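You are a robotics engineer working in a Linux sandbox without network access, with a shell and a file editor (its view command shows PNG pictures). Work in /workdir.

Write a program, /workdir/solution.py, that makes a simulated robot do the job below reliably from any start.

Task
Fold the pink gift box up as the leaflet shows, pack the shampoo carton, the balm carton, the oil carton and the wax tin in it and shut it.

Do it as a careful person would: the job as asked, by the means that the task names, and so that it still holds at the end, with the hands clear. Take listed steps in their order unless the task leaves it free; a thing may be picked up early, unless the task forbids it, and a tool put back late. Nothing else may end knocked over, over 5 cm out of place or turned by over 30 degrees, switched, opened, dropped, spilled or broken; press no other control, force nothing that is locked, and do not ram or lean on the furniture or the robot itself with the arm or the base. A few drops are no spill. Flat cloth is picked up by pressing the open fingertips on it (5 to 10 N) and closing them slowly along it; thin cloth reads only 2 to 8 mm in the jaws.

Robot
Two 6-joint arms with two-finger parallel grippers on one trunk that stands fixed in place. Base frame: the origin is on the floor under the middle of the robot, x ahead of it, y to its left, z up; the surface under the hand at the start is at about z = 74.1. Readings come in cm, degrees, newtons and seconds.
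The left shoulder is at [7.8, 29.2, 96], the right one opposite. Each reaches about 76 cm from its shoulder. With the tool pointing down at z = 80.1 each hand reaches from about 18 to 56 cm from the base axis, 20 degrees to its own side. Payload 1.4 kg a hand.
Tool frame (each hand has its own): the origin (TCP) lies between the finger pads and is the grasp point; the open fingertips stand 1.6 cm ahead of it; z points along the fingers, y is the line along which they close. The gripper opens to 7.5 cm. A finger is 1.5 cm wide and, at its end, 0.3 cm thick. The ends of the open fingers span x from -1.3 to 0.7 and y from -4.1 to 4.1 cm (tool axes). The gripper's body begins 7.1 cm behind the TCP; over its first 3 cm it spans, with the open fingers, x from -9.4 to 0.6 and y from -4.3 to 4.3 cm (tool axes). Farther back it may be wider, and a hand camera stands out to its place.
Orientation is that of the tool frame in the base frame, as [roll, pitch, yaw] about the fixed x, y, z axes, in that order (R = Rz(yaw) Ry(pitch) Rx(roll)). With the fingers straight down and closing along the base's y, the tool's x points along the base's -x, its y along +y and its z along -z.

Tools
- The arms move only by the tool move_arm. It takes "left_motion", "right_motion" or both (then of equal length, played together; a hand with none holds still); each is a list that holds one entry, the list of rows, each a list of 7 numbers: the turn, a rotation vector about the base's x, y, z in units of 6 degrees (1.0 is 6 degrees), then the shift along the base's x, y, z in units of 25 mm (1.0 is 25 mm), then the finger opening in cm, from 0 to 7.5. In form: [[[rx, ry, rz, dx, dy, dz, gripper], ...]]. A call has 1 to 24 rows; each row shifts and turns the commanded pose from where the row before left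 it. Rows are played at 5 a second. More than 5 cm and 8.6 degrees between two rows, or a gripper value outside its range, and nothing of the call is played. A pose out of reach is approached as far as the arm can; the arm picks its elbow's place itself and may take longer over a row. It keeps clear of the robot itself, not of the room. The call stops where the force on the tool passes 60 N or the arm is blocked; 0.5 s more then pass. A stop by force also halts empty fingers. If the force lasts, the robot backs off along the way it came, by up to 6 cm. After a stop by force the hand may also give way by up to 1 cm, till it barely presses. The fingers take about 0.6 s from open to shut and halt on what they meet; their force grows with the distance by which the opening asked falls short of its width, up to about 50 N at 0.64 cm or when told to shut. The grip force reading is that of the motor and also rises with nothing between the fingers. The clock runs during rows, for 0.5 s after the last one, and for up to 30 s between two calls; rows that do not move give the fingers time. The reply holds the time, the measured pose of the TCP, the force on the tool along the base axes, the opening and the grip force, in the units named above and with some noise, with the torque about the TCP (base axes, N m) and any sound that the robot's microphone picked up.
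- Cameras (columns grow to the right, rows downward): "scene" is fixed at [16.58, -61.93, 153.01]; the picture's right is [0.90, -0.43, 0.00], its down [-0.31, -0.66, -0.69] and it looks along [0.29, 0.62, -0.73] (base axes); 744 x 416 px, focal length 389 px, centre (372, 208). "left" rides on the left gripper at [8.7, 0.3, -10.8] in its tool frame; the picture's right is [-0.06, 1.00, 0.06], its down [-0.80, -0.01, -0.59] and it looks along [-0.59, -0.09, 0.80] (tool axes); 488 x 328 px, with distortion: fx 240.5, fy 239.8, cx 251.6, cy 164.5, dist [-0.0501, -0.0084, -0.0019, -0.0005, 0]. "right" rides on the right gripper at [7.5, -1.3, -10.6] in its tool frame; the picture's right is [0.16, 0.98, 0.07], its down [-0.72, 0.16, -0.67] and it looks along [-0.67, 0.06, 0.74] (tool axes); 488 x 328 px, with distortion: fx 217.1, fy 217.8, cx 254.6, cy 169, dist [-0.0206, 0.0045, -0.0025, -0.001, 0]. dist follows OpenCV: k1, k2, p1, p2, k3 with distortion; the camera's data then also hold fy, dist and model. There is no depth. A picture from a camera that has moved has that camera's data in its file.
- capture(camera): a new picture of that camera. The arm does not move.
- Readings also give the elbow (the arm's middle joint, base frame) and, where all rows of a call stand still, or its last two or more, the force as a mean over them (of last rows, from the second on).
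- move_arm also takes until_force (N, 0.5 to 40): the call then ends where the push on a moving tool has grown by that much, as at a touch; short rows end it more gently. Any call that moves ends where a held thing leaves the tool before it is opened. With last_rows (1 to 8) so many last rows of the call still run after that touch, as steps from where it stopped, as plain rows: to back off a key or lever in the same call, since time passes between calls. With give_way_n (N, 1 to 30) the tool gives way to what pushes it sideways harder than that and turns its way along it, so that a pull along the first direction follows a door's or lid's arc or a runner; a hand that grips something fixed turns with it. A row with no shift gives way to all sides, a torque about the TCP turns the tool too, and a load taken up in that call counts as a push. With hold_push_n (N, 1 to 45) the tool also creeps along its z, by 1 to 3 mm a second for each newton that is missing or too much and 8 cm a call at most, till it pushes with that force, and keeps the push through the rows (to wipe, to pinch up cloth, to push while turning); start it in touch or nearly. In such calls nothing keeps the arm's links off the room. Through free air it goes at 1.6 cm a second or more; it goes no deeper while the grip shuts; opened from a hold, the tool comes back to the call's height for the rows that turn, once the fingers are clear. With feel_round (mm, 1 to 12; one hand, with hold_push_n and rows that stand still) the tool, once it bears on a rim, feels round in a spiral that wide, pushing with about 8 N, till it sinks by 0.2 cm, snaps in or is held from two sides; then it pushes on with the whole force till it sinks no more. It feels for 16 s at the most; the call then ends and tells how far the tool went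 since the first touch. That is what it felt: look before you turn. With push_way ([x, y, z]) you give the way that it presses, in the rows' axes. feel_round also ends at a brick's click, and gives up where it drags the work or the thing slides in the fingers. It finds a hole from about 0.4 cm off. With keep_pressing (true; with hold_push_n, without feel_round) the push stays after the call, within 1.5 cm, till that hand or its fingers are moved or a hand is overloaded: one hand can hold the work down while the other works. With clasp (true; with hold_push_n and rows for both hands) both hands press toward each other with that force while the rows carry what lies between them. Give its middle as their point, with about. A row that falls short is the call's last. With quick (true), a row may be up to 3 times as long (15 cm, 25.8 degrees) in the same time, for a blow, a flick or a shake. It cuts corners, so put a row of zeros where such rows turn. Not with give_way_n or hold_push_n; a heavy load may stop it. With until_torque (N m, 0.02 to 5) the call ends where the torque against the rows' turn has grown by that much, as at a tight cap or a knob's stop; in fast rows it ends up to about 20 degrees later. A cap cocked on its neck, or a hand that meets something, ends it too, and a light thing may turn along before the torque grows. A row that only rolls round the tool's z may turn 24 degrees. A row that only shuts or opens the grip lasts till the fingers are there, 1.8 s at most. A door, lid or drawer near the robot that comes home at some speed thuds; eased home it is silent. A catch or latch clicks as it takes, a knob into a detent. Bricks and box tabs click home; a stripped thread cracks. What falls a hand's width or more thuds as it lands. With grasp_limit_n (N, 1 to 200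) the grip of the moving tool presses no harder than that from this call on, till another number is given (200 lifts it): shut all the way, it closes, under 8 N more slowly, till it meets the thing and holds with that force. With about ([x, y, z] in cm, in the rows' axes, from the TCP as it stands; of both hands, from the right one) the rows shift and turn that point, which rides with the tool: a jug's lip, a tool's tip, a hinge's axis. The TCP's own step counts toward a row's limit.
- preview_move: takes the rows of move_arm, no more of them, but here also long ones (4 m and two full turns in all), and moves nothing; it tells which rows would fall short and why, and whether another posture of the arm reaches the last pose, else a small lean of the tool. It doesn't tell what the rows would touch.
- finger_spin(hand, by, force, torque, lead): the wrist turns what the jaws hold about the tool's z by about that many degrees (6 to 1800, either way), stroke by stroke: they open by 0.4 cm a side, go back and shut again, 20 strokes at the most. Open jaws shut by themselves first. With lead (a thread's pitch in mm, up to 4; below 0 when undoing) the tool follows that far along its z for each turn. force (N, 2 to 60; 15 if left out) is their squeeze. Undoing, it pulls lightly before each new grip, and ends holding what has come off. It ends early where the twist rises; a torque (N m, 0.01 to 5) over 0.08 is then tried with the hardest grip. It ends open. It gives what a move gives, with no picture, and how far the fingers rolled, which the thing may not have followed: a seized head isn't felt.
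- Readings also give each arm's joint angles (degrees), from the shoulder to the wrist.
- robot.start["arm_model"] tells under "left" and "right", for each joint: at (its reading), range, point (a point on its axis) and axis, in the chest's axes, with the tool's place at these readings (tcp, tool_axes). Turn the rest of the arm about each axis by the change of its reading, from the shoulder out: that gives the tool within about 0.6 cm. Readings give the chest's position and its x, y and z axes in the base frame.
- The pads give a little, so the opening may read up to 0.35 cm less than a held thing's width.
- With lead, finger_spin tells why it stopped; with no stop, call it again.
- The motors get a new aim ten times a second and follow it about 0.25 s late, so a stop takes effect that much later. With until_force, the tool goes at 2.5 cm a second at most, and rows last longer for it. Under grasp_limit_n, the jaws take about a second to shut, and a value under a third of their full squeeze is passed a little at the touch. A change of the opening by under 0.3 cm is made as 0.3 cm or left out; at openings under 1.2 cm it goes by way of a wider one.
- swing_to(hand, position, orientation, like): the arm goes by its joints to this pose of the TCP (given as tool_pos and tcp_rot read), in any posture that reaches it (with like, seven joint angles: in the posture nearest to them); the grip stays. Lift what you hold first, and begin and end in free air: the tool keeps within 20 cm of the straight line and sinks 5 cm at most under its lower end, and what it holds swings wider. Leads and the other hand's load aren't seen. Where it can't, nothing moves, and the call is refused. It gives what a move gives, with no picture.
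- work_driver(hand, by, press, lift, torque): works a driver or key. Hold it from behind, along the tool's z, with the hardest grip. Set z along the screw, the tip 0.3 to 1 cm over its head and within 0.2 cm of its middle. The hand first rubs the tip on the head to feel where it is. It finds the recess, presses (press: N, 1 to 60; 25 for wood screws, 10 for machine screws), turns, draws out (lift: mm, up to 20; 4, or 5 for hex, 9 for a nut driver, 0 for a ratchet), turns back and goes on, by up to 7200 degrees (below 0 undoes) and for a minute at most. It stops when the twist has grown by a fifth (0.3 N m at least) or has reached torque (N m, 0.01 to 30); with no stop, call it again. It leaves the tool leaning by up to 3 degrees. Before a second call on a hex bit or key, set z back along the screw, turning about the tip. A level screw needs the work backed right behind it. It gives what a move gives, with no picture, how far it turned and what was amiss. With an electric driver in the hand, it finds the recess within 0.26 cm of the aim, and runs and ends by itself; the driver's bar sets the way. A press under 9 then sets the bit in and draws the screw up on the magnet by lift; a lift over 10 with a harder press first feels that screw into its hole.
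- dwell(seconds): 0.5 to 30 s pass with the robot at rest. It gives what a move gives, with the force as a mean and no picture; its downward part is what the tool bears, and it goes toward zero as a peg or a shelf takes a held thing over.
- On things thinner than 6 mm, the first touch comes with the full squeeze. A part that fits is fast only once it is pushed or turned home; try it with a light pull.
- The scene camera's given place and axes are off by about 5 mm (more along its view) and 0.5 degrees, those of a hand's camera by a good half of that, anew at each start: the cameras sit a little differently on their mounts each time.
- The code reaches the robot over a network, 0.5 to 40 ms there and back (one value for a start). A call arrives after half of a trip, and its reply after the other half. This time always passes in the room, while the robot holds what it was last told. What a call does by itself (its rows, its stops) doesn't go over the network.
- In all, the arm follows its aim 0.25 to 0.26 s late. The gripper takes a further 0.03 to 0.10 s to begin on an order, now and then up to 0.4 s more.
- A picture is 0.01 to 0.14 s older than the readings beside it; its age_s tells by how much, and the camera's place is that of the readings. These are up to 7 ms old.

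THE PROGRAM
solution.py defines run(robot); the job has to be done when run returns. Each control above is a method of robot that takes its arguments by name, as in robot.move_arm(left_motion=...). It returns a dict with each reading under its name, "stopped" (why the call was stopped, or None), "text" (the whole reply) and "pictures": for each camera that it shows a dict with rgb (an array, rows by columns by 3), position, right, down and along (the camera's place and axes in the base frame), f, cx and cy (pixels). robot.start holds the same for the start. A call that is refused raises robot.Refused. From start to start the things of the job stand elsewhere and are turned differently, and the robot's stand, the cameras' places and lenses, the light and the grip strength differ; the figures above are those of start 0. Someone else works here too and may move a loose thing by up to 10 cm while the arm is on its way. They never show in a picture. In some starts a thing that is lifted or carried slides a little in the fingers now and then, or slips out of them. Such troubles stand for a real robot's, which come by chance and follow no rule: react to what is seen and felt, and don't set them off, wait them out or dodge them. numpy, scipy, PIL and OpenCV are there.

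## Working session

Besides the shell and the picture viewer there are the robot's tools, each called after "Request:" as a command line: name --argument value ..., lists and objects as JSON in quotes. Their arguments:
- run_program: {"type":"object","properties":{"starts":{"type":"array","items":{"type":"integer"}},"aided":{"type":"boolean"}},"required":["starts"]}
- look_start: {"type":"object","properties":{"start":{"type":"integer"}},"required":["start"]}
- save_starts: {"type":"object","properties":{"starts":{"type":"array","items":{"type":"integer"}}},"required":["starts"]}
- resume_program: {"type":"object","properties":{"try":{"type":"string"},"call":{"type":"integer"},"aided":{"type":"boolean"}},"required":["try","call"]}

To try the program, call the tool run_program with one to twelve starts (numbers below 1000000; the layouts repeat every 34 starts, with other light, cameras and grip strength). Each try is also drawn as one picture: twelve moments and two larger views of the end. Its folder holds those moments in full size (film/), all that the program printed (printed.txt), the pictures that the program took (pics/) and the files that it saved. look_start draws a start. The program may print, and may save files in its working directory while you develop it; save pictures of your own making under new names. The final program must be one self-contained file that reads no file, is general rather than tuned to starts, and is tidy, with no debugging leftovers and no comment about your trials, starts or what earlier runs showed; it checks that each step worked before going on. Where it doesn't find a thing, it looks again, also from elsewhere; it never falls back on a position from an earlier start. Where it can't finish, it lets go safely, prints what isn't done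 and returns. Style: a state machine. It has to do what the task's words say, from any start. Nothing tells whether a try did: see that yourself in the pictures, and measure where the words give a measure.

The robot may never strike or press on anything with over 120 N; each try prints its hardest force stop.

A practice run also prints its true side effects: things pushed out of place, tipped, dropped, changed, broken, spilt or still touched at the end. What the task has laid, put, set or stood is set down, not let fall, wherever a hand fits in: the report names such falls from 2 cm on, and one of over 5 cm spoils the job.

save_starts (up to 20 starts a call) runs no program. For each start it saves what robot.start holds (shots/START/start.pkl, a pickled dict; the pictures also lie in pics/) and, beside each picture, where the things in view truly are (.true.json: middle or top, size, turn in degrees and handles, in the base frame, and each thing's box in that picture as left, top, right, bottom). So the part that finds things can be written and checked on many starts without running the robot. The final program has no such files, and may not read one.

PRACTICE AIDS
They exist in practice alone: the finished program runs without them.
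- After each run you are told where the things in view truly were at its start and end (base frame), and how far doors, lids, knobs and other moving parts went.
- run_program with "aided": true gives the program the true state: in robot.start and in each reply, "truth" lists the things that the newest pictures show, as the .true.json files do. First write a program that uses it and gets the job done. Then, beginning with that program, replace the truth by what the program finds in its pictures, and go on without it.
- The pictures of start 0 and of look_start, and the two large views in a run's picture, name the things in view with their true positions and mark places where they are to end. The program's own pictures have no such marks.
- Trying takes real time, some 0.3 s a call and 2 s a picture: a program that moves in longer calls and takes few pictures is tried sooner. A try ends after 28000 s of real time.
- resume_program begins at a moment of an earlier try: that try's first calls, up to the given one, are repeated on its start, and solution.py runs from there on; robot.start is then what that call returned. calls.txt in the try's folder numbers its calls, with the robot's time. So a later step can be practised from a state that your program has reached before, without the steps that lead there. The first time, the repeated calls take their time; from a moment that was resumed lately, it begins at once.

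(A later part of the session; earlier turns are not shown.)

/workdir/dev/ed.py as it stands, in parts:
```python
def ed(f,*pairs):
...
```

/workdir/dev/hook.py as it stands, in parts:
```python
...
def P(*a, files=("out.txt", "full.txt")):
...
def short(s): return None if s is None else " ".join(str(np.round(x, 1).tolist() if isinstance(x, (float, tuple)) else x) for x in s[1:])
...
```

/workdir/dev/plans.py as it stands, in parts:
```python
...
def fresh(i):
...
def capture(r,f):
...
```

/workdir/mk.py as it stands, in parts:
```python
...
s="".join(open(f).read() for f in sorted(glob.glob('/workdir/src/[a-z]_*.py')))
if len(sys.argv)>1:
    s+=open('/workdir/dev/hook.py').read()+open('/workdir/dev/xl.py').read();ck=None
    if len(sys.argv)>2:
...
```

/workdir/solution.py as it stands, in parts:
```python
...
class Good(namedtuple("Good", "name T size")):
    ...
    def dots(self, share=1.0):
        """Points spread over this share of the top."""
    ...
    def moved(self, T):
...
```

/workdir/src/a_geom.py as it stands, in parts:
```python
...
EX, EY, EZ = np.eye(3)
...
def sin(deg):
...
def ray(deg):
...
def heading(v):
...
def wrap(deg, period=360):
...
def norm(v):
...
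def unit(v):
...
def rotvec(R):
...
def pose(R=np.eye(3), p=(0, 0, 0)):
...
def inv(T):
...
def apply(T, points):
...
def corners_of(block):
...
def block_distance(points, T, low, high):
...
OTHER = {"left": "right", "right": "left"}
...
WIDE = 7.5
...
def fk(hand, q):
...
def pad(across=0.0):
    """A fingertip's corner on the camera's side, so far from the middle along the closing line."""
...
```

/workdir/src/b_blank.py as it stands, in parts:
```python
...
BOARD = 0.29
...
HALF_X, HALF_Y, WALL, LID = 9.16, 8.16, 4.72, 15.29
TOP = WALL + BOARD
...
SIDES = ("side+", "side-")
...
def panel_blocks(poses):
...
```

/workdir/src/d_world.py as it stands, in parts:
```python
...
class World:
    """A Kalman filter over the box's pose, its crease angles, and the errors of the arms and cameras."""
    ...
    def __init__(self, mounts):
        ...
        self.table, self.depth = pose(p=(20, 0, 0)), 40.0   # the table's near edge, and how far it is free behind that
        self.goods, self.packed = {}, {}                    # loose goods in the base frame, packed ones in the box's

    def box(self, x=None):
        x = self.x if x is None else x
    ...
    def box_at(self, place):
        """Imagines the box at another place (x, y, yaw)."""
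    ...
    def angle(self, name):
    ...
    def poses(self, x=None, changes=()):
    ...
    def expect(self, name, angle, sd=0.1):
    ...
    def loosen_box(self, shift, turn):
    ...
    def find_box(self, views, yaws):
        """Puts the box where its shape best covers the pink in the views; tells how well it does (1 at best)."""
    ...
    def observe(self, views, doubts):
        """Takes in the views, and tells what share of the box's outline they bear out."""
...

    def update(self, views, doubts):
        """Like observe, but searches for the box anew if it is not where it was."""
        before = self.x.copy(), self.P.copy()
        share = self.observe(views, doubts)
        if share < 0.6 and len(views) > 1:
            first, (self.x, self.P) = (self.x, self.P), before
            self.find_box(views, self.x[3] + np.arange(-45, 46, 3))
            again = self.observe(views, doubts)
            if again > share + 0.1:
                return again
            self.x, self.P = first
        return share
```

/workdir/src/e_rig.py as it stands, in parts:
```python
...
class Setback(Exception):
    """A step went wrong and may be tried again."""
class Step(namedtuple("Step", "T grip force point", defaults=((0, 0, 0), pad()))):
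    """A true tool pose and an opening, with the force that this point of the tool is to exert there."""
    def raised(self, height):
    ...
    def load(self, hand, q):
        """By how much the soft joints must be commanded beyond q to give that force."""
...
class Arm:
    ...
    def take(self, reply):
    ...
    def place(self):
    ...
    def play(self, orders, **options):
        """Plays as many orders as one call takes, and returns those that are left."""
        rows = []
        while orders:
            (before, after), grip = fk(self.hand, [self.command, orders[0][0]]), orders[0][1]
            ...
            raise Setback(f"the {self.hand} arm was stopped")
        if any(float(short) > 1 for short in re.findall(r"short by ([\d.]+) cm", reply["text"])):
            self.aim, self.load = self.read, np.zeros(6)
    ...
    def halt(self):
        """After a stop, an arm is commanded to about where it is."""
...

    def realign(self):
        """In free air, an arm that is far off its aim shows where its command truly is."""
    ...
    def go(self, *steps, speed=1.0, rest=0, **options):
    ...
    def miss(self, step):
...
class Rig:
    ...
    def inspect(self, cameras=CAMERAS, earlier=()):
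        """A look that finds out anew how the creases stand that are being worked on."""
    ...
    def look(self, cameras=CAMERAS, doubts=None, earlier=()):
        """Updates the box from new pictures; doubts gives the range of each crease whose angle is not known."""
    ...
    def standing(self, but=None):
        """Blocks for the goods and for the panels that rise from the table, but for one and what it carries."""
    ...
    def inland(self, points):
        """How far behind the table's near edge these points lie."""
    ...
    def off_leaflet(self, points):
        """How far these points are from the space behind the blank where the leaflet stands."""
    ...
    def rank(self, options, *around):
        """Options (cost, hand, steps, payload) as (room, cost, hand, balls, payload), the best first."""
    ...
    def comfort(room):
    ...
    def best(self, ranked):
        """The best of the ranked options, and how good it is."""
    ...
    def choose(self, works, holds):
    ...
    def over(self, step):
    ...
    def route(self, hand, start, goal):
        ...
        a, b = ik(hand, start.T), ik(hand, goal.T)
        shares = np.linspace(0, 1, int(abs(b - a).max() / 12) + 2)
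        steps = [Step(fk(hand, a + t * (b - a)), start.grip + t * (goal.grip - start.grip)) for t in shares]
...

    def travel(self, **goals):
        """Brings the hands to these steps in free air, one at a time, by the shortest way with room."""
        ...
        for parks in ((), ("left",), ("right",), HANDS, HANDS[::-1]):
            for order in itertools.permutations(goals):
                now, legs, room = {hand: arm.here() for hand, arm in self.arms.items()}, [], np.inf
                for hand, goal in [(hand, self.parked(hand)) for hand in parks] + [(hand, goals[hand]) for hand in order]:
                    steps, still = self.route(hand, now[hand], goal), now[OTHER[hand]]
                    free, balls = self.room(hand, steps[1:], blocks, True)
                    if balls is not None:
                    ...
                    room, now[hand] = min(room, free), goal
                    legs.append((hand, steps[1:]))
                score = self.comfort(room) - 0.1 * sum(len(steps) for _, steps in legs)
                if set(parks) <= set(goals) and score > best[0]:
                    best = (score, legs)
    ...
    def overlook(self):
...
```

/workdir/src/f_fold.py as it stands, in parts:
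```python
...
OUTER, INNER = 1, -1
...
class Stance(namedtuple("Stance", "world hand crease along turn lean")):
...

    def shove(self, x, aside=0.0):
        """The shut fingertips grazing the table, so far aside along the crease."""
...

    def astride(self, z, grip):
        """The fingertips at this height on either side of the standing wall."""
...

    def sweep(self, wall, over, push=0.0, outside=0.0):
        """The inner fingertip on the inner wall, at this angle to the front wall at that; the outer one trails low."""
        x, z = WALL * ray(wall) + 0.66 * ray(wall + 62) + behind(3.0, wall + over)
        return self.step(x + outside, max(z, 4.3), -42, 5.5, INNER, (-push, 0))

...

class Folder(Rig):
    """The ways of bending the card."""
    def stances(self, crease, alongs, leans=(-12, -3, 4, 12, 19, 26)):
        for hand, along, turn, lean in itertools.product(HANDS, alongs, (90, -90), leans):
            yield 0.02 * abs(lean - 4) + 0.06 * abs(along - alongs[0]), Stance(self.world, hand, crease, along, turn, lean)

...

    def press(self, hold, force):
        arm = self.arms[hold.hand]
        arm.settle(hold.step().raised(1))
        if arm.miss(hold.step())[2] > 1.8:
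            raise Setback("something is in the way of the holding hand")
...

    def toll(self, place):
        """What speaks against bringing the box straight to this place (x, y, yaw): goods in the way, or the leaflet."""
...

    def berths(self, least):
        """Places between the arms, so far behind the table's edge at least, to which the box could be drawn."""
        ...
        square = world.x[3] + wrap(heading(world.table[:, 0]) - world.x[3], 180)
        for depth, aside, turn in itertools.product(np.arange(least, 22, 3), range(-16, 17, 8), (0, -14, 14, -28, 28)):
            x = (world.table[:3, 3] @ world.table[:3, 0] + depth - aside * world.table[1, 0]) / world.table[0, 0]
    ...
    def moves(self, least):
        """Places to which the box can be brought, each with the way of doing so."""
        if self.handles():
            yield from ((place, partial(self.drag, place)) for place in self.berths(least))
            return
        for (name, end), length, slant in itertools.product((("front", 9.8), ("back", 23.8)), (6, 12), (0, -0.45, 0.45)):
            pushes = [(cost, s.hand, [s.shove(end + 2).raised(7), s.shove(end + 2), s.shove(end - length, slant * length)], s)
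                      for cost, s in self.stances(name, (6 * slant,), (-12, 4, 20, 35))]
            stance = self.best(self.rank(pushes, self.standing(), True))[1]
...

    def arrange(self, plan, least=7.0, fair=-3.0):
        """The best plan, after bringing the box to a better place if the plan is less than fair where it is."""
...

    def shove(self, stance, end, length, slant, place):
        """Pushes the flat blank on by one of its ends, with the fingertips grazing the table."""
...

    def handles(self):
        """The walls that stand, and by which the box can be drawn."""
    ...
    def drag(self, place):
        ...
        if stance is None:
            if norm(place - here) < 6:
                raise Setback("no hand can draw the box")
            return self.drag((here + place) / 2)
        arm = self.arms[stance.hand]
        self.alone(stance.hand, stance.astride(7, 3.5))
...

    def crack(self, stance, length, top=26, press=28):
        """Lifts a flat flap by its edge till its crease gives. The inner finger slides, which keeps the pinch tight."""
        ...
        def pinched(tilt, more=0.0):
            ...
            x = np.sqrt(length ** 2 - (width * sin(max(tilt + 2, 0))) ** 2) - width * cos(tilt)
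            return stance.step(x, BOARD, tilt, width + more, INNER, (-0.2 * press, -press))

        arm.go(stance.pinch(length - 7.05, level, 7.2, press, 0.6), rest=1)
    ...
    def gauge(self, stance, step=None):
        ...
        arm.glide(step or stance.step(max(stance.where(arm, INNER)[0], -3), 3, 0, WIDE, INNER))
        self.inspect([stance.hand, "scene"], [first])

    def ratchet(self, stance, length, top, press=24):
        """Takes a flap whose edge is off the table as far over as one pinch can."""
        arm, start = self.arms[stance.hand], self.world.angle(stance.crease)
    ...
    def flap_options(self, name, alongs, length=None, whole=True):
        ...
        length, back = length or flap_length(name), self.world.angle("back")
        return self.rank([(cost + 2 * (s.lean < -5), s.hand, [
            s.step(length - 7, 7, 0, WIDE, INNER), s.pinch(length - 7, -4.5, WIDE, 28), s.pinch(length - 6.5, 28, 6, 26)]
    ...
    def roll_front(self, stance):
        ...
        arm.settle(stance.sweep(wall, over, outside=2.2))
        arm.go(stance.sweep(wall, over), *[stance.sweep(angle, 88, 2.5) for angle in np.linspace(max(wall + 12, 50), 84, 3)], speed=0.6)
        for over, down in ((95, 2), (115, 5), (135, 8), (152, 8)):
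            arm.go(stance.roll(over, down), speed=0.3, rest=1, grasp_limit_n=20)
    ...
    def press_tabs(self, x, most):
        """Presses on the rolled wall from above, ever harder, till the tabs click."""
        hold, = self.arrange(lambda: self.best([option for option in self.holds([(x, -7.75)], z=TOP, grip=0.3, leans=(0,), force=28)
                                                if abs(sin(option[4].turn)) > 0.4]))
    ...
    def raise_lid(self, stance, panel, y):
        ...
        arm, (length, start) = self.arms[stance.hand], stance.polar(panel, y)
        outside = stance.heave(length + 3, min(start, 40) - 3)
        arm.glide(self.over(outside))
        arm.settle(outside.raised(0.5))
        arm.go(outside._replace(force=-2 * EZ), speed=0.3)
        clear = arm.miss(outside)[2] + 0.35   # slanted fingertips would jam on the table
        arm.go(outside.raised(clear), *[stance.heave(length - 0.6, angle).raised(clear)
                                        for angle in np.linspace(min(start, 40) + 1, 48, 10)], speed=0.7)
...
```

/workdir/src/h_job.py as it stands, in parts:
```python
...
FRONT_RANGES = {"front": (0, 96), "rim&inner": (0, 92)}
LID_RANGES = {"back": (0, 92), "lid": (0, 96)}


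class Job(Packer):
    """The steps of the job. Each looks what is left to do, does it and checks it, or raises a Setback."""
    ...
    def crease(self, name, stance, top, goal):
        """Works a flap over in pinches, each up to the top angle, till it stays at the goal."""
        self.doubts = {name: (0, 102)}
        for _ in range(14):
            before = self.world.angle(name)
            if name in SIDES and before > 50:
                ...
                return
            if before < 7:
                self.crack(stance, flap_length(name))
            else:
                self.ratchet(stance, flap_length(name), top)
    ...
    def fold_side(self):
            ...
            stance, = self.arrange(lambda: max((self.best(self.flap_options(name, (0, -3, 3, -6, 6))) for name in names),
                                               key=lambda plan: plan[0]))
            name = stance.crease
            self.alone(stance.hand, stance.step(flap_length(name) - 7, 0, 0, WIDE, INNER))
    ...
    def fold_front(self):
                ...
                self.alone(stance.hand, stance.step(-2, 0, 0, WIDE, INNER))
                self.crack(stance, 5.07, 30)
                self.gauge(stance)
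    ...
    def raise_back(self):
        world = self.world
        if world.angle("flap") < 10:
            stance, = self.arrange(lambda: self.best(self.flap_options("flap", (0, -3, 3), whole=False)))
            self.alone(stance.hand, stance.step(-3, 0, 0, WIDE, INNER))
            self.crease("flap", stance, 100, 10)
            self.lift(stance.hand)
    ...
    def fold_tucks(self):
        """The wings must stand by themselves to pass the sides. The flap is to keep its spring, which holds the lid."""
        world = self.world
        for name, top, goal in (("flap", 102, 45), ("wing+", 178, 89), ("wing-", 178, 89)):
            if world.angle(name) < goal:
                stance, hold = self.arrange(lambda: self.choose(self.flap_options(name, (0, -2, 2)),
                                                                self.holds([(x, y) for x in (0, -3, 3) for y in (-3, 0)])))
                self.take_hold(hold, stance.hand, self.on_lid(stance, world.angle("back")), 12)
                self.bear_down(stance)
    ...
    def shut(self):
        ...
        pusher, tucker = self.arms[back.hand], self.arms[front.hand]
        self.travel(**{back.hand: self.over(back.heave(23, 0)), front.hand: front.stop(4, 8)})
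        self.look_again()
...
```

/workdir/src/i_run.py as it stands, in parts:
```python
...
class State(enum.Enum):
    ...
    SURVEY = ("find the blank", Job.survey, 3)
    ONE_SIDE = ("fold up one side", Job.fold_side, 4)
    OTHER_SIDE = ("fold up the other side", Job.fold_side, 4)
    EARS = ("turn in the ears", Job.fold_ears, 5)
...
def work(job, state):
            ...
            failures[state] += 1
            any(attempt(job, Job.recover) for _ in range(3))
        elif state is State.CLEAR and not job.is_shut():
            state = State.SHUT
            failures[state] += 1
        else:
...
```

```bash
cd /workdir && head -16 src/a_geom.py && cat > /tmp/e.py <<'EOF'
exec(open('dev/ed.py').read())
ed('src/f_fold.py',
('    def shove(self, x, aside=0.0):','    def astride(self'), '',
'''    def sweep(self, wall, over, push=0.0, outside=0.0):
        """The inner fingertip on the inner wall, at this angle to the front wall at that; the outer one trails low."""
        x, z = WALL * ray(wall) + 0.66 * ray(wall + 62) + behind(3.0, wall + over)
''','''    def sweep(self, wall, over, push=0.0, outside=0.0):
        """The inner fingertip low on the inner wall, at this angle to the front wall at that; the outer one trails."""
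        x, z = WALL * ray(wall) + 0.66 * ray(wall + 62) + behind(1.0, wall + over)
''',
("        if self.handles():\n            yield from ((place, partial(self.drag","    def arrange("), '''        if self.handles():
            return [(place, partial(self.drag, place)) for place in self.berths(least, (0, -14, 14, -28, 28))]
        places = [np.append(place[:2], self.world.x[3]) for place in self.berths(least, (0,))]
        return [(place, partial(self.slide, place)) for place in places]

''',
'def berths(self, least):','def berths(self, least, turns):',
'range(-16, 17, 8), (0, -14, 14, -28, 28)):','range(-16, 17, 8), turns):',
("    def shove(self, stance, end","    def handles("), '''    def slide(self, place):
        """Presses lightly on the flat blank and slides it to this place (x, y, yaw)."""
        world, options = self.world, []
        for _, cost, hand, _, hold in self.holds([(x, y) for x in (0, -4, 4, -7, 7) for y in (6, 0)], grip=2.0, force=8):
            with world.box_at(place):
                room = self.room(hand, [hold.step(-11 * EZ), hold.step().raised(7)], self.standing())[0]
            if room > -1:
                options.append((cost - self.comfort(room), hand, [hold.step(), hold.step().raised(7)], hold))
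        hold = self.best(self.rank(options, self.standing()))[1]
        if hold is None:
            return self.slide(self.halfway(place))
        self.alone(hold.hand, hold.step())
        self.look_again([hold.hand, "scene"])
        self.press(hold, 8)
        pull = 2.5 * unit(np.append(place[:2] - world.x[:2], 0))
        world.x[:2] = place[:2]
        self.arms[hold.hand].go(hold.step(pull - 8 * EZ), speed=0.7, rest=1)
        world.loosen_box(1, 8)
        self.release(hold)
        self.look()

    def halfway(self, place):
        here = self.world.x[World.PLACE]
        if norm(place - here) < 6:
            raise Setback("no hand can move the box")
        return (here + place) / 2

''',
'''            if norm(place - here) < 6:
                raise Setback("no hand can draw the box")
            return self.drag((here + place) / 2)
''','''            return self.drag(self.halfway(place))
''',
'''            return stance.step(x, BOARD, tilt, width + more, INNER, (-0.2 * press, -press))
''','''            down = np.interp(tilt, (12, top), (press, 0.8 * press))
            return stance.step(x, BOARD, tilt, width + more, INNER, (-0.15 * down, -down))
''',
'def crack(self, stance, length, top=26, press=28):','def crack(self, stance, length, top, press=28):',
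'''        self.inspect([stance.hand, "scene"], [first])
''','''        self.inspect([stance.hand, "scene"], [first])
        if self.world.match < 0.35:
            raise Setback("the box does not look as it should")
''',
'''        arm.go(stance.sweep(wall, over), *[stance.sweep(angle, 88, 2.5) for angle in np.linspace(max(wall + 12, 50), 84, 3)], speed=0.6)
''','''        arm.go(stance.sweep(wall, over), *[stance.sweep(angle, over + 8, 3) for angle in np.linspace(wall + 10, 86, 4)], speed=0.6)
        arm.go(stance.roll(80, 0).raised(0.8), speed=0.6)
''')
ed('src/d_world.py',
("    def update(self, views, doubts):",None),'''    def update(self, views, doubts):
        """Like observe, but searches for the box anew if it is not where it was."""
        before = self.x.copy(), self.P.copy()
        self.match = self.observe(views, doubts)
        if self.match < 0.6 and len(views) > 1:
            first, (self.x, self.P) = (self.x, self.P, self.match), before
            self.find_box(views, self.x[3] + np.arange(-45, 46, 3))
            self.match = self.observe(views, doubts)
            if self.match <= first[2] + 0.1:
                self.x, self.P, self.match = first
''',
'''packed ones in the box's
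''','''packed ones in the box's
        self.match = 0.0                                    # the share of the box's outline that the last look bore out
''')
ed('src/e_rig.py',
('        shares = np.linspace(0, 1, int(abs(b - a)','    def travel('),'''        shares = np.linspace(0, 1, 3 * int(abs(b - a).max() / 12) + 4)
        steps = [Step(fk(hand, a + t * (b - a)), start.grip + t * (goal.grip - start.grip)) for t in shares]
        heights, clear = np.transpose([(apply(step.T, pad())[2], apply(self.over(step).T, pad())[2]) for step in steps])
        rises = np.maximum(maximum_filter1d(clear * (clear > heights + 0.3), 5), np.maximum(heights, min(heights[[0, -1]]))) - heights
        path = [step.raised(rise) for step, rise in zip(steps[::3], rises[::3])]
        return path[int(rises[0] < 0.5):] + [steps[-1]] * int(rises[-1] > 0.01)

''',
'''            for order in itertools.permutations(goals):
''','''            for order in itertools.permutations(goals) if set(parks) <= set(goals) else ():
''',
'self.room(hand, steps[1:], blocks, True)','self.room(hand, steps, blocks, True)',
'legs.append((hand, steps[1:]))','legs.append((hand, steps))',
'if set(parks) <= set(goals) and score > best[0]:','if score > best[0]:',
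('        rows = []\n        while orders:','        if any(float(short)'),'''        rows, played = [], []
        while orders:
            (before, after), grip = fk(self.hand, [self.command, orders[0][0]]), orders[0][1]
            turn, shift = rotvec(after[:3, :3] @ before[:3, :3].T), after[:3, 3] - before[:3, 3]
            n = int(max(norm(turn) / 8.4, norm(shift) / 4.8)) + 1
            if len(rows) + n > 24:
                break
            rows += [[*(turn / 6 / n).tolist(), *(shift / 2.5 / n).tolist(), grip]] * n
            self.command, played, orders = orders[0][0], played + orders[:1] * n, orders[1:]
        reply = self.robot.move_arm(**{self.hand + "_motion": [rows]}, **options)
        self.take(reply)
        self.clicks += reply["text"].count("click")
        if reply["stopped"]:
            self.mate.take(reply)
            slack = norm(self.mate.force) < 9
            card_left = re.search(r"row (\\d+).*left the tool", reply["text"])
            if card_left and not self.carried:
                self.command = self.read
                if slack and self.mate.load.any():
                    self.mate.press_again()
                return played[int(card_left[1]) - 1:] + orders
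            self.halt()
            if slack:
                self.mate.halt()
            raise Setback(f"the {self.hand} arm was stopped")
''',
'''    def realign(self):''','''    def press_again(self):
        """Takes up the push that a stop has ended."""
        command, self.command = self.command, self.read
        self.play([(command, self.grip)])

    def realign(self):''')
ed('src/h_job.py',
'''LID_RANGES = {"back": (0, 92), "lid": (0, 96)}
''','''LID_RANGES = {"back": (0, 92), "lid": (0, 96)}
TUCKS = (("flap", 102, 45), ("wing+", 178, 89), ("wing-", 178, 89))   # how far each is bent over, and is to stay
''',
'''        self.doubts = {name: (0, 102)}
        for _ in range(14):
''','''        self.doubts, place = {name: (0, min(goal + 36, 102))}, self.world.x[:2].copy()
        for _ in range(14):
''',
'''            if before < 7:
                self.crack(stance, flap_length(name))
''','''            if norm(self.world.x[:2] - place) > 3.5:
                raise Setback("the box has crept away")
            if before < 7:
                self.crack(stance, flap_length(name), 26 if name in SIDES else 31)
''',
'self.crack(stance, 5.07, 30)','self.crack(stance, 5.07, 33)',
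'''        if world.angle("flap") < 10:''','''        if world.angle("flap") < 18:''',
'self.crease("flap", stance, 100, 10)','self.crease("flap", stance, 100, 18)',
('''        for name, top, goal in (("flap", 102, 45)''','''                self.take_hold(hold, stance.hand, self.on_lid'''),'''        for name, top, goal in TUCKS:
            if world.packed:
                self.doubts = {name: (0, 130)}
                self.overlook()
            if world.angle(name) < goal - 6:
                stance, hold = self.arrange(lambda: self.choose(self.flap_options(name, (0, -2, 2)), holds()))
''',
'''which holds the lid."""
        world = self.world
''','''which holds the lid."""
        world = self.world

        def holds():
            return self.rim_holds((0, -4, 4), 12) if world.packed else self.holds([(x, y) for x in (0, -3, 3) for y in (-3, 0)])

''',
'self.over(back.heave(23, 0))','self.over(back.heave(26, 0))')
ed('src/f_fold.py',
('        hold, = self.arrange(lambda: self.best([option','        arm = self.arms[hold.hand]\n        self.alone(hold.hand, hold.step())\n        self.look([hold'),'''        hold, = self.arrange(lambda: self.best(self.rim_holds([x], 28)))
''',
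'''    def press(self, hold, force):''','''    def rim_holds(self, xs, force):
        """Ranked ways of pressing on the rolled front wall, with the fingertips lying across it."""
        holds = self.holds([(x, -7.75) for x in xs], z=TOP, grip=0.3, leans=(0,), force=force)
        return [option for option in holds if abs(sin(option[4].turn)) > 0.4]

    def press(self, hold, force):''',
'''        outside = stance.heave(length + 3, min(start, 40) - 3)
''','''        outside = stance.heave(max(length, stance.polar("flap", 32)[0]) + 3.3, min(start, 40) - 3)
''',
'''        clear = arm.miss(outside)[2] + 0.35   # slanted fingertips would jam on the table
''','''        clear = arm.miss(outside)[2] + 0.25   # slanted fingertips would jam on the table
        if clear > 1.5:
            raise Setback("something is in the way behind the lid")
''')
ed('src/i_run.py',
'''            any(attempt(job, Job.recover) for _ in range(3))
''','''            any(attempt(job, Job.recover) for _ in range(3))
            if state is State.SHUT and failures[state] < state.tries:
                state = State.TUCKS
''','Job.fold_side, 4)\n    OTHER','Job.fold_side, 6)\n    OTHER','Job.fold_side, 4)','Job.fold_side, 6)')
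EOF
python3 /tmp/e.py; cat dev/ed.py; cat src/g_pack.py
```

```text
"""Fold the pink gift box as its leaflet shows, pack the four goods in it and shut it.

Lengths are in cm, angles in degrees, forces in newtons.
"""
import enum
import itertools
import re
from collections import namedtuple
from contextlib import contextmanager
from functools import partial

import cv2
import numpy as np
from scipy.optimize import least_squares
from scipy.spatial.distance import cdist
from scipy.spatial.transform import Rotation
def ed(f,*pairs):
    f='/workdir/'+f; s=open(f).read()
    for a,b in zip(pairs[::2],pairs[1::2]):
        if isinstance(a,tuple):
            i=s.index(a[0]); j=s.index(a[1],i+1) if a[1] else len(s); s=s[:i]+b+s[j:]
        else:
            assert s.count(a)==1,(a,s.count(a)); s=s.replace(a,b)
    open(f,'w').write(s)


# ---------------------------------------------------------------- packing

BITE = 1.25   # how far below a good's top the fingertips reach


class Grasp(namedtuple("Grasp", "hand turn lean")):
    """A hand that closes across a good's width."""

    def step(self, good, opening, rise=0.0):
        R, point = rot(EZ, heading(good.T[:, 0]) + self.turn) @ DOWN @ rot(EY, -self.lean), np.array([-0.25, 0, 1.6])
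        return Step(tool_at(R, good.place() + (good.size[2] - BITE + rise) * EZ, point),
                    min(good.size[1] + opening, WIDE), point=point)


class Hook(namedtuple("Hook", "outward slant turn length")):
    """Shut fingers that reach over a good in this direction, to draw it so far the other way."""

    def step(self, good, drawn, pull=0.0):
        F, point = rot(EZ, self.outward), np.array([-0.4, 0, 1.6])
        beyond = ((good.corners() - good.place()) @ F[:, 0]).max() + 1.1 * np.tan(RAD * (self.slant + 16)) - drawn
        R = F @ rot(EY, -self.slant) @ rot(EZ, self.turn) @ DOWN
        return Step(tool_at(R, good.place() + F @ (beyond, 0, 1.2), point), 0.2, -pull * F[:, 0], point)


class Packer(Folder):
    """The ways of finding, fetching and stowing the goods."""

    def find_goods(self, views, names):
        """Takes for each good the find on which the views agree best."""
        world, eyes, poses = self.world, [self.world.eye(view) for view in views], self.world.poses()
        for name in names:
            masks = [cv2.dilate(view.tinted(KINDS[name][0]), np.ones((5, 5))) for view in views]
            best = (1.0, None)
            for good, score in itertools.chain(*[spot_good(*seen, name, poses, world.x[2]) for seen in zip(views, eyes)]):
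                for view, eye, mask in zip(views, eyes, masks):
                    px = view.project(eye, good.dots(0.8))[None]
                    score += 0.5 * np.mean(view.shows(px) * (2.0 * sample(mask, px) - 1))
                if self.inland(good.place()) > 0 and score > best[0]:
                    best = (score, good)
            world.goods.pop(name, None)
            if best[1]:
                world.goods[name] = best[1]

    def seek_goods(self, names, views=()):
        """Looks for these goods from where the hands are, then from elsewhere."""
        self.find_goods([*views, *self.look()], names)
        for (x, y, turn), hand in itertools.product(((32, 36, 0), (24, 44, 45), (22, 22, -20), (36, 12, -30)), HANDS):
            missing = [name for name in names if name not in self.world.goods]
            if missing:
                self.alone(hand, Step(pose(rot(EZ, turn * SIDE[hand]) @ DOWN, (x, y * SIDE[hand], self.world.x[2] + 21)), 3))
                self.find_goods(self.look(), missing)

    def sight(self, view, guess, resize=0.005):
        """The good as the view shows it near the guess, or None."""
        eye, poses = self.world.eye(view), self.world.poses()
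        hull = cv2.convexHull(np.float32(view.project(eye, guess.corners())))
        near = [blob for blob in blobs(view, guess.name) if cv2.intersectConvexConvex(hull, blob)[0] > 0.25 * cv2.contourArea(blob)]
        if near:
            good, overlap = fit_good(view, eye, cv2.convexHull(np.vstack(near))[:, 0], guess, poses, resize)
            if overlap > 0.55:
                return good
        return None

    def slot(self, good):
        """Where the good is let down in the box, and how it is then slid to make room for the next one."""
        (length, width, _), packed = good.size, [other.corners() for other in self.world.packed.values()]
        if not packed:
            x, y, turn, slide = width / 2 - 7.2, 0.2, 90, (0, 0)
        elif len(packed) == 1:
            left = packed[0][:, 0].max()
            x, y, turn = (left + 8.9) / 2, 6.8 - width / 2, 0
            slide = (left + length / 2 + 0.1 - x, 0.2)
        elif len(packed) == 2:
            back = packed[1][:, 1].min()
            x, y, turn = 7.0 - width / 2, (back - 7.35) / 2, 90
            slide = (0, back - length / 2 - 0.1 - y)
        else:
            x, y = (packed[0][:, 0].max() + packed[2][:, 0].min()) / 2, (packed[1][:, 1].min() - 6.5) / 2
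            turn, slide = 0, (0, 0)
        box = self.world.box()
        return good._replace(T=box @ pose(rot(EZ, turn), (x, y, BOARD))), box[:3, :2] @ slide

    def grasps(self, good, opening):
        """Ranked ways of holding the good where it is."""
        options = []
        for hand, turn, lean in itertools.product(HANDS, range(0, 360, 30 if good.name == TIN else 180), (0, 10, 20, 30, -10, -20)):
            grasp = Grasp(hand, turn, lean)
            options.append((0.0015 * lean ** 2, hand, [grasp.step(good, opening, rise) for rise in (0, 7.5)], grasp))
        return self.rank(options, self.standing(good.name), True, self.leeway(good))

    def leeway(self, good):
        """How far a hand may enter the leaflet's space, since the good lies free there."""
        return max(7 - self.off_leaflet(good.place()), 0)

    def draw_near(self, good):
        """Hooks the fingers behind a good that no hand can take, and draws it to where one can."""
        hand = "left" if good.place()[1] > 0 else "right"
        arm, blocks, options = self.arms[hand], self.standing(good.name) + panel_blocks(self.world.poses()), []
        outward = heading(good.place()[:2] - (6, 30 * SIDE[hand]))
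        for veer, length in itertools.product(range(-80, 81, 20), range(3, 22, 3)):
            shift = -length * rot(EZ, outward + veer)[:, 0]
            swept = good.dots() + np.linspace(0, shift, 8)[:, None]
            gaps = np.min([block_distance(swept - 2 * EZ, *block).min(1) for block in blocks], 0)
            if gaps.min() > min(gaps[0] - 0.2, 1.5) and self.inland(swept[-1]).min() > 3:
                ease = self.best(self.grasps(good.moved(pose(p=0.85 * shift)), 2.4))[0]
                cost = min(0.1 * length + 0.01 * abs(veer) - ease, 16 - 0.4 * length * cos(veer))
                hooks = [Hook(outward + veer, slant, turn, length) for slant in (10, 25, 38, 50) for turn in (90, -90)]
                options += [(cost + 0.0008 * hook.slant ** 2, hand, [hook.step(good, -1).raised(6), hook.step(good, -1),
                                                                     hook.step(good, length)], hook) for hook in hooks]
        hook = self.best(self.rank(options, self.standing(good.name), True, self.leeway(good) + 2))[1]
        if hook is None:
            raise Setback(f"the {good.name} is out of reach")
        self.alone(hand, hook.step(good, -1))
        good = self.confirm(hand, good)
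        arm.settle(hook.step(good, -1))
        arm.go(hook.step(good, 0, 1), hook.step(good, hook.length, 1), speed=0.6, rest=1)
        arm.relax()
        self.world.goods[good.name] = good.moved(hook.step(good, hook.length).T @ inv(hook.step(good, 0).T))
        self.lift(hand)

    def confirm(self, hand, good):
        """The good as the hand over it sees it."""
        seen = self.sight(self.picture(hand), good, 0.04)
        if seen is None or norm(seen.place() - good.place()) > 3:
            raise Setback(f"the {good.name} is not where it was")
        return seen

    def pick(self, good, grasp):
        arm = self.arms[grasp.hand]
        opening = 2.4 if self.room(grasp.hand, [grasp.step(good, 2.4)], self.standing(good.name), True)[0] > 1 else 1.2
        self.alone(grasp.hand, grasp.step(good, opening))
        good = self.confirm(grasp.hand, good)
        arm.settle(grasp.step(good, opening, 3))
        good = self.world.goods[good.name] = self.confirm(grasp.hand, good)
        arm.settle(grasp.step(good, opening, BITE + 0.6))
        arm.go(grasp.step(good, opening), speed=0.4, rest=1)
        if arm.miss(grasp.step(good, opening))[2] > 0.6:
            raise Setback(f"the fingers do not pass the {good.name}")
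        arm.go(grasp.step(good, -1.2), rest=6, grasp_limit_n=9)
        if abs(arm.width - good.size[1]) > 0.7:
            raise Setback(f"the {good.name} is not in the jaws")
        arm.carry(good)
        del self.world.goods[good.name]
        self.lift(grasp.hand)

    def check_load(self, arm):
        """Looks at the box, and at how the good now sits in the jaws."""
        view = self.look([arm.hand])[0]
        seen = self.sight(view, arm.carried.moved(arm.place()))
        if arm.width < arm.carried.size[1] - 0.9:
            raise Setback(f"the {arm.carried.name} has slipped out")
        if seen:
            arm.carry(seen)

    def stow(self, grasp):
        """Sets the carried good down in its slot."""
        arm, world = self.arms[grasp.hand], self.world

        def above(rise):
            step = grasp.step(self.slot(arm.carried)[0], 0)
            held, slot = arm.carried.moved(step.T), self.slot(arm.carried)[0]
            return Step(pose(p=slot.place() - held.place() + rise * EZ) @ step.T, arm.grip, point=step.point)

        self.alone(arm.hand, above(0))
        for _ in range(3):
            for rise in (5.8, 3.0):
                self.check_load(arm)
                arm.settle(above(rise))
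            arm.go(above(1.2), speed=0.4, rest=1)
            if arm.miss(above(1.2))[2] < 0.5:
                break
            arm.go(above(5.8))
            world.loosen_box(0.5, 2)
            self.review(arm.hand)
        else:
            raise Setback(f"the {arm.carried.name} does not go into its place")
        slid = above(0.15)._replace(T=pose(p=self.slot(arm.carried)[1]) @ above(0.15).T)
        arm.go(above(0.5), slid.raised(0.3), slid.raised(-0.15)._replace(force=-2 * EZ), speed=0.3, rest=1)
        world.packed[arm.carried.name] = arm.carried.moved(inv(world.box()) @ slid.raised(-0.15).T)
        self.open_jaws(arm)
        world.loosen_box(0.5, 2)
        self.lift(arm.hand)
        self.review(arm.hand)

    def open_jaws(self, arm):
        arm.carried = None
        arm.relax()
        arm.go(arm.here()._replace(grip=min(arm.width + 1.0, WIDE)), speed=0.4, rest=2, grasp_limit_n=200)
        arm.go(arm.here().raised(2), speed=0.5)

    def review(self, hand):
        """Measures where the packed goods lie."""
        world, view = self.world, self.look([hand, "scene"])[0]
        for name, good in world.packed.items():
            seen = self.sight(view, good.moved(world.box()))
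            if seen:
                world.packed[name] = seen.moved(inv(world.box()))

    def set_down(self, arm):
        """Lowers the carried good on a free spot of the table."""
        good, blocks, options = arm.carried, self.standing() + panel_blocks(self.world.poses()), []
        for x, y, turn in itertools.product(range(28, 53, 4), range(8, 45, 4), range(0, 360, 45)):
            lying = good._replace(T=pose(rot(EZ, turn), (x, y * SIDE[arm.hand], self.world.x[2])))
            gap = min(self.inland(lying.dots()).min(), *(block_distance(lying.dots(), *block).min() for block in blocks))
            step = Step(lying.T @ inv(good.T), arm.grip)
            options.append((0.02 * y - min(gap, 5), arm.hand, [step, step.raised(7.5)], step))
        step = self.best(self.rank(options))[1]
        self.lift(arm.hand)
        self.alone(arm.hand, step)
        arm.go(step.raised(1), step._replace(force=-2 * EZ), speed=0.6, rest=1)
        self.open_jaws(arm)
```

```bash
cd /workdir && cat > /tmp/e.py <<'EOF'
exec(open('dev/ed.py').read())
ed('src/a_geom.py','from scipy.optimize','from scipy.ndimage import maximum_filter1d\nfrom scipy.optimize')
ed('src/f_fold.py','        arm.go(stance.roll(80, 0).raised(0.8), speed=0.6)\n','')
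ed('dev/xl.py','"drag", ','"drag", "slide", ')
EOF
python3 /tmp/e.py; cat > /tmp/t.py <<'EOF'
exec(open('/workdir/dev/plans.py').read())
import time
for i in (1,6,8,9,16,21,27):
    r=fresh(i);W=r.world;t=time.time()
    a=capture(r,r.fold_side)
    def slide(place): print('  slide',place.round(),'toll',r.toll(place)); W.x[World.PLACE]=place
    r.slide=slide
    print(i,W.x[[0,1,3]].round()); s,=r.arrange(*a); print('  ',short(s),'inl %.0f'%r.inland(W.x[:3]),'%.1f s'%(time.time()-t))
for a in r.arms.values(): a.glide=lambda *s,**k: print([apply(x.T,pad()).round().tolist() for x in s])
t=time.time();r.alone(s.hand,s.step(-3,0,0,WIDE,INNER));print(time.time()-t)
EOF
python3 /tmp/t.py
```

```text
1 [50. -9. -7.]
   ('right', 'side-', 3, -90, 26) inl 17 0.2 s
6 [51.  5.  0.]
  slide [37.  8.  0.] toll 12
   ('left', 'side+', 0, -90, 4) inl 10 5.3 s
8 [ 53. -15.  36.]
  slide [ 50. -16.  36.] toll 0
   ('right', 'side-', 0, 90, 26) inl 13 0.7 s
9 [ 49. -18.  15.]
  slide [ 45. -16.  15.] toll 0
   ('right', 'side-', 0, 90, -3) inl 16 0.6 s
16 [52. -6. 18.]
  slide [48. -8. 18.] toll 0
   ('left', 'side-', -6, 90, 26) inl 13 0.6 s
21 [48. -8.  7.]
  slide [46. -8.  7.] toll 0
   ('right', 'side-', 0, -90, 26) inl 16 0.6 s
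27 [ 51. -15.  12.]
  slide [ 44. -16.  12.] toll 0
   ('right', 'side-', 0, 90, -3) inl 10 1.2 s
[[27.0, -47.0, 97.0], [30.0, -42.0, 95.0], [32.0, -36.0, 93.0]]
[[31.0, 40.0, 96.0], [32.0, 36.0, 93.0]]
[[32.0, -34.0, 91.0], [32.0, -31.0, 90.0], [33.0, -29.0, 89.0], [33.0, -27.0, 88.0], [34.0, -25.0, 87.0], [34.0, -23.0, 86.0], [34.0, -21.0, 85.0], [34.0, -19.0, 84.0], [34.0, -17.0, 83.0]]
0.40670323371887207
```

```bash
cd /workdir && git status >/dev/null 2>&1; mv src/g_pack.py src/f_pack.py; mv src/f_fold.py src/g_fold.py; cat > /tmp/e.py <<'EOF'
exec(open('dev/ed.py').read())
ed('src/f_pack.py','class Packer(Folder)','class Packer(Rig)',
'''    def set_down(self, arm):
        """Lowers the carried good on a free spot of the table."""
        good, blocks, options = arm.carried, self.standing() + panel_blocks(self.world.poses()), []
''','''    def set_down(self, arm, blocks=()):
        """Lowers the carried good on a free spot of the table, away from these blocks too."""
        good, blocks, options = arm.carried, [*blocks, *self.standing(), *panel_blocks(self.world.poses())], []
''','range(8, 45, 4), range(0, 360, 45)):','range(8, 53, 4), range(0, 360, 45)):',
'''        self.open_jaws(arm)
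        world.loosen_box(0.5, 2)
        self.lift(arm.hand)
''','''        self.open_jaws(arm)
        world.loosen_box(0.5, 2)
''','''        arm.go(arm.here().raised(2), speed=0.5)
''','''        arm.go(arm.here().raised(2), speed=0.5)
        self.lift(arm.hand)
''')
ed('src/h_job.py','class Job(Packer)','class Job(Folder)',
'''key=lambda plan: plan[0]))
            name = stance.crease''','''key=lambda plan: plan[0]), 7, -2)
            name = stance.crease''')
ed('src/g_fold.py','class Folder(Rig)','class Folder(Packer)',
('    def toll(self','    def berths('),'''    def track(self, place):
        """The panels' poses as the box goes straight to this place (x, y, yaw)."""
        track = []
        for between in np.linspace(self.world.x[World.PLACE], place, 6):
            with self.world.box_at(between):
                track.append(self.world.poses())
        return track

    def pushed(self, track):
        """Each good that lies in the box's track, with the place to which the box would push it."""
        for good in list(self.world.goods.values()):
            gaps = [min(block_distance(good.dots() - 2 * EZ, *block).min() for block in panel_blocks(poses)) for poses in track]
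            met = np.less(gaps, min(gaps[0] - 0.2, 1.0))
            if met.any():
                yield good, apply(track[-1]["floor"] @ inv(track[met.argmax() - 1]["floor"]), good.place())

    def toll(self, place):
        """What speaks against bringing the box to this place: goods in the way, or the leaflet."""
        track = self.track(place)
        gaps = [min(self.off_leaflet(corners_of(block)).min() for block in panel_blocks(poses)) for poses in track]
        if min(gaps) < min(gaps[0] - 0.2, 1.0):
            return np.inf
        return sum(2 + 0.5 * norm(end - good.place()) for good, end in self.pushed(track))

    def move_box(self, place):
        """Brings the box to this place, after putting aside the goods that it would push far or toward the table's edge."""
        track = self.track(place)
        met = list(self.pushed(track))
        for good, end in met:
            ease, grasp = self.best(self.grasps(good, 1.6))
            if ease > -6 and (self.inland(end) < 7 or norm(end - good.place()) > 7):
                self.pick(good, grasp)
                self.set_down(self.arms[grasp.hand], [block for poses in track[1::2] for block in panel_blocks(poses)])
        (self.drag if self.handles() else self.slide)(place)
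        if met:
            self.seek_goods([good.name for good, _ in met])

''',
('    def berths(','    def slide('),'''    def berths(self, least):
        """Places between the arms, so far behind the table's edge at least, to which the box could be brought."""
        world, berths = self.world, []
        square = world.x[3] + wrap(heading(world.table[:, 0]) - world.x[3], 180)
        yaws = square + np.arange(-28, 29, 14) if self.handles() else [world.x[3]]
        for depth, aside, yaw in itertools.product(np.arange(least, 22, 3), range(-16, 17, 8), yaws):
            x = (world.table[:3, 3] @ world.table[:3, 0] + depth - aside * world.table[1, 0]) / world.table[0, 0]
            if 33 < x and (x < 41 or depth < 17):
                berths.append(np.array([x, aside, yaw]))
        return sorted(berths, key=lambda place: norm((place - world.x[World.PLACE]) * (1, 1, 0.3)))

    def arrange(self, plan, least=7.0, fair=-3.0):
        """The best plan, after bringing the box to a better place if the plan is less than fair where it is."""
        for moves_left in (3, 2, 1, 0):
            found = plan()
            score = found[0] - 5 * max(least - 1.5 - self.inland(self.world.x[:3]), 0)
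            best, berth = score + 1, None
            for place in self.berths(least) if score < fair and moves_left else ():
                toll = self.toll(place)
                if toll < -best:
                    with self.world.box_at(place):
                        best, berth = max((best, berth), (plan()[0] - toll, place), key=lambda pair: pair[0])
                if berth is not None and best > fair + 0.5:
                    break
            if berth is None:
                break
            self.move_box(berth)
        if found[1] is None:
            raise Setback("the hands have no room for the next step")
        return found[1:]

''','yield 0.02 * abs(lean - 4) + 0.06','yield 0.003 * (lean - 4) ** 2 + 0.06')
EOF
python3 /tmp/e.py; cat > dev/pl2.py <<'EOF'
exec(open('/workdir/dev/plans.py').read())
import time
for i in map(int,sys.argv[1:]):
    r=fresh(i);W=r.world;t=time.time();print(i,W.x[[0,1,3]].round(),end=' ')
    def mv(place):
        for g,end in r.pushed(r.track(place)): W.goods[g.name]=g.moved(pose(p=end-g.place())); print('push',g.name[:3],'%.0f'%norm(end-g.place()),'inl%.0f'%r.inland(end),end=' ')
        print('->',place.round(),end=' '); W.x[World.PLACE]=place
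    def pick(g,gr): print('ASIDE',g.name[:3],end=' '); del W.goods[g.name]
    r.slide=r.drag=mv; r.pick=pick; r.set_down=r.seek_goods=lambda *a:None
    for k in (1,2):
        a=capture(r,r.fold_side)
        try: s,=r.arrange(*a)
        except Setback: print('NONE',end=' '); break
        print(s.hand[0],s.crease[-1],s.lean,'%.1f'%a[0]()[0],'|',end=' '); W.expect(s.crease,87)
    print('%.0fs'%(time.time()-t))
EOF
python3 dev/pl2.py $(seq 0 33)
```

```text
0 [37.  9. -1.] l + 4 -1.1 | -> [40.  0.  3.] l - -3 -1.5 | 2s
1 [50. -9. -7.] r - 26 -1.8 | -> [ 46.  -8. -10.] r + -3 -1.1 | 1s
2 [43.  0. 31.] l - 12 -0.2 | l + 12 -0.5 | 1s
3 [ 49. -14. -13.] r - 12 -0.8 | -> [ 48. -16. -20.] r + -3 -1.3 | 1s
4 [ 43. -16.  40.] r - 4 -0.4 | r + 4 -0.4 | 1s
5 [ 40.  -8. -11.] r - -3 -0.6 | r + 12 -1.2 | 1s
6 [51.  5.  0.] ASIDE wax -> [43.  0.  0.] l - 12 -1.2 | -> [40.  0. -1.] r + 19 -1.2 | 2s
7 [ 43. -13.  -7.] r - 4 -0.2 | -> [ 40. -16.  -7.] r + 4 -0.1 | 1s
8 [ 53. -15.  36.] -> [ 47. -16.  36.] r - -3 -0.6 | -> [44. -8. 27.] l + 19 -1.1 | 2s
9 [ 49. -18.  15.] -> [ 45. -16.  15.] r - -3 -0.5 | -> [ 42. -16.  21.] r + 4 -0.3 | 2s
10 [ 49.  -4. -25.] r - 12 -0.6 | -> [ 43.   0. -26.] r + 12 -0.6 | 1s
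11 [44.  3. 13.] l - 12 -0.5 | l + 12 -1.2 | 1s
12 [ 43. -12.  -9.] r - 4 -0.2 | r + 4 -1.2 | 1s
13 [43. -1. 48.] l - 4 -0.2 | l + 12 -0.2 | 1s
14 [40. -4. -9.] r + 4 -0.5 | r - -3 -1.2 | 1s
15 [43.  0.  1.] l - 12 -1.1 | -> [39.  0.  1.] l + 12 -0.7 | 1s
16 [52. -6. 18.] -> [48. -8. 18.] l - 26 -2.0 | push oil 3 inl9 -> [42. -8.  4.] r + -3 -1.0 | 5s
17 [39.  1.  7.] l + 4 -0.8 | -> [38.  0. 26.] l - 4 -0.4 | 2s
18 [ 45. -15.  -1.] r - 12 -0.4 | -> [ 38. -16.  13.] r + 4 -0.1 | 1s
19 [ 43.   0. -38.] r - 4 -0.2 | r + 4 -0.4 | 1s
20 [44.  4. 37.] l - 4 -0.2 | l + 4 -0.4 | 1s
21 [48. -8.  7.] -> [43. -8.  7.] r - 4 -0.9 | -> [43. -8. -1.] r + 4 -0.7 | 2s
22 [ 44.   9. 172.] l + 4 -0.6 | -> [ 38.   8. 186.] l - 4 -0.2 | 1s
23 [ 49. -11. -15.] r - 19 -0.8 | -> [ 47.  -8. -24.] r + 19 -1.1 | 1s
24 [43. -4. 24.] l - 12 -0.6 | l + 19 -1.1 | 1s
25 [40. -5.  8.] l + 19 -1.3 | -> [39. -8. 27.] r - 4 -0.7 | 2s
26 [43.  1. 26.] l - 12 -0.2 | l + 12 -0.6 | 1s
27 [ 51. -15.  12.] -> [ 44. -16.  12.] r - -3 -1.2 | -> [ 41. -16.  16.] r + 4 -0.2 | 2s
28 [ 43. -11. -15.] r - 4 -0.2 | r + 4 -0.4 | 1s
29 [ 41. -14.  41.] r + 4 -0.3 | r - 4 -0.4 | 1s
30 [48. -3. 21.] l - 19 -1.1 | -> [43.  0. 14.] l + 19 -1.1 | 1s
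31 [47. -1. -1.] r - 26 -2.1 | -> [ 42.   0. -14.] r + 19 -1.1 | 2s
32 [39. -4. 13.] l + 12 -0.9 | -> [41.  0. 18.] l - 4 -0.5 | 1s
33 [45. -7. -1.] r - 12 -0.8 | -> [42. -8.  0.] r + 4 -0.7 | 1s
```

```bash
cd /workdir && cat > /tmp/e.py <<'EOF'
exec(open('dev/ed.py').read())
ed('src/g_fold.py','yield 0.003 * (lean - 4) ** 2 + 0.06','yield 0.02 * abs(lean - 4) + 0.06',
'(cost + 2 * (s.lean < -5), s.hand','(cost + 2 * (not -5 < s.lean < 22), s.hand')
EOF
python3 /tmp/e.py; ./mk.py x1; rm -rf dev/old/src_082; cp -r src dev/old/src_082
```

```text
(no output)
```

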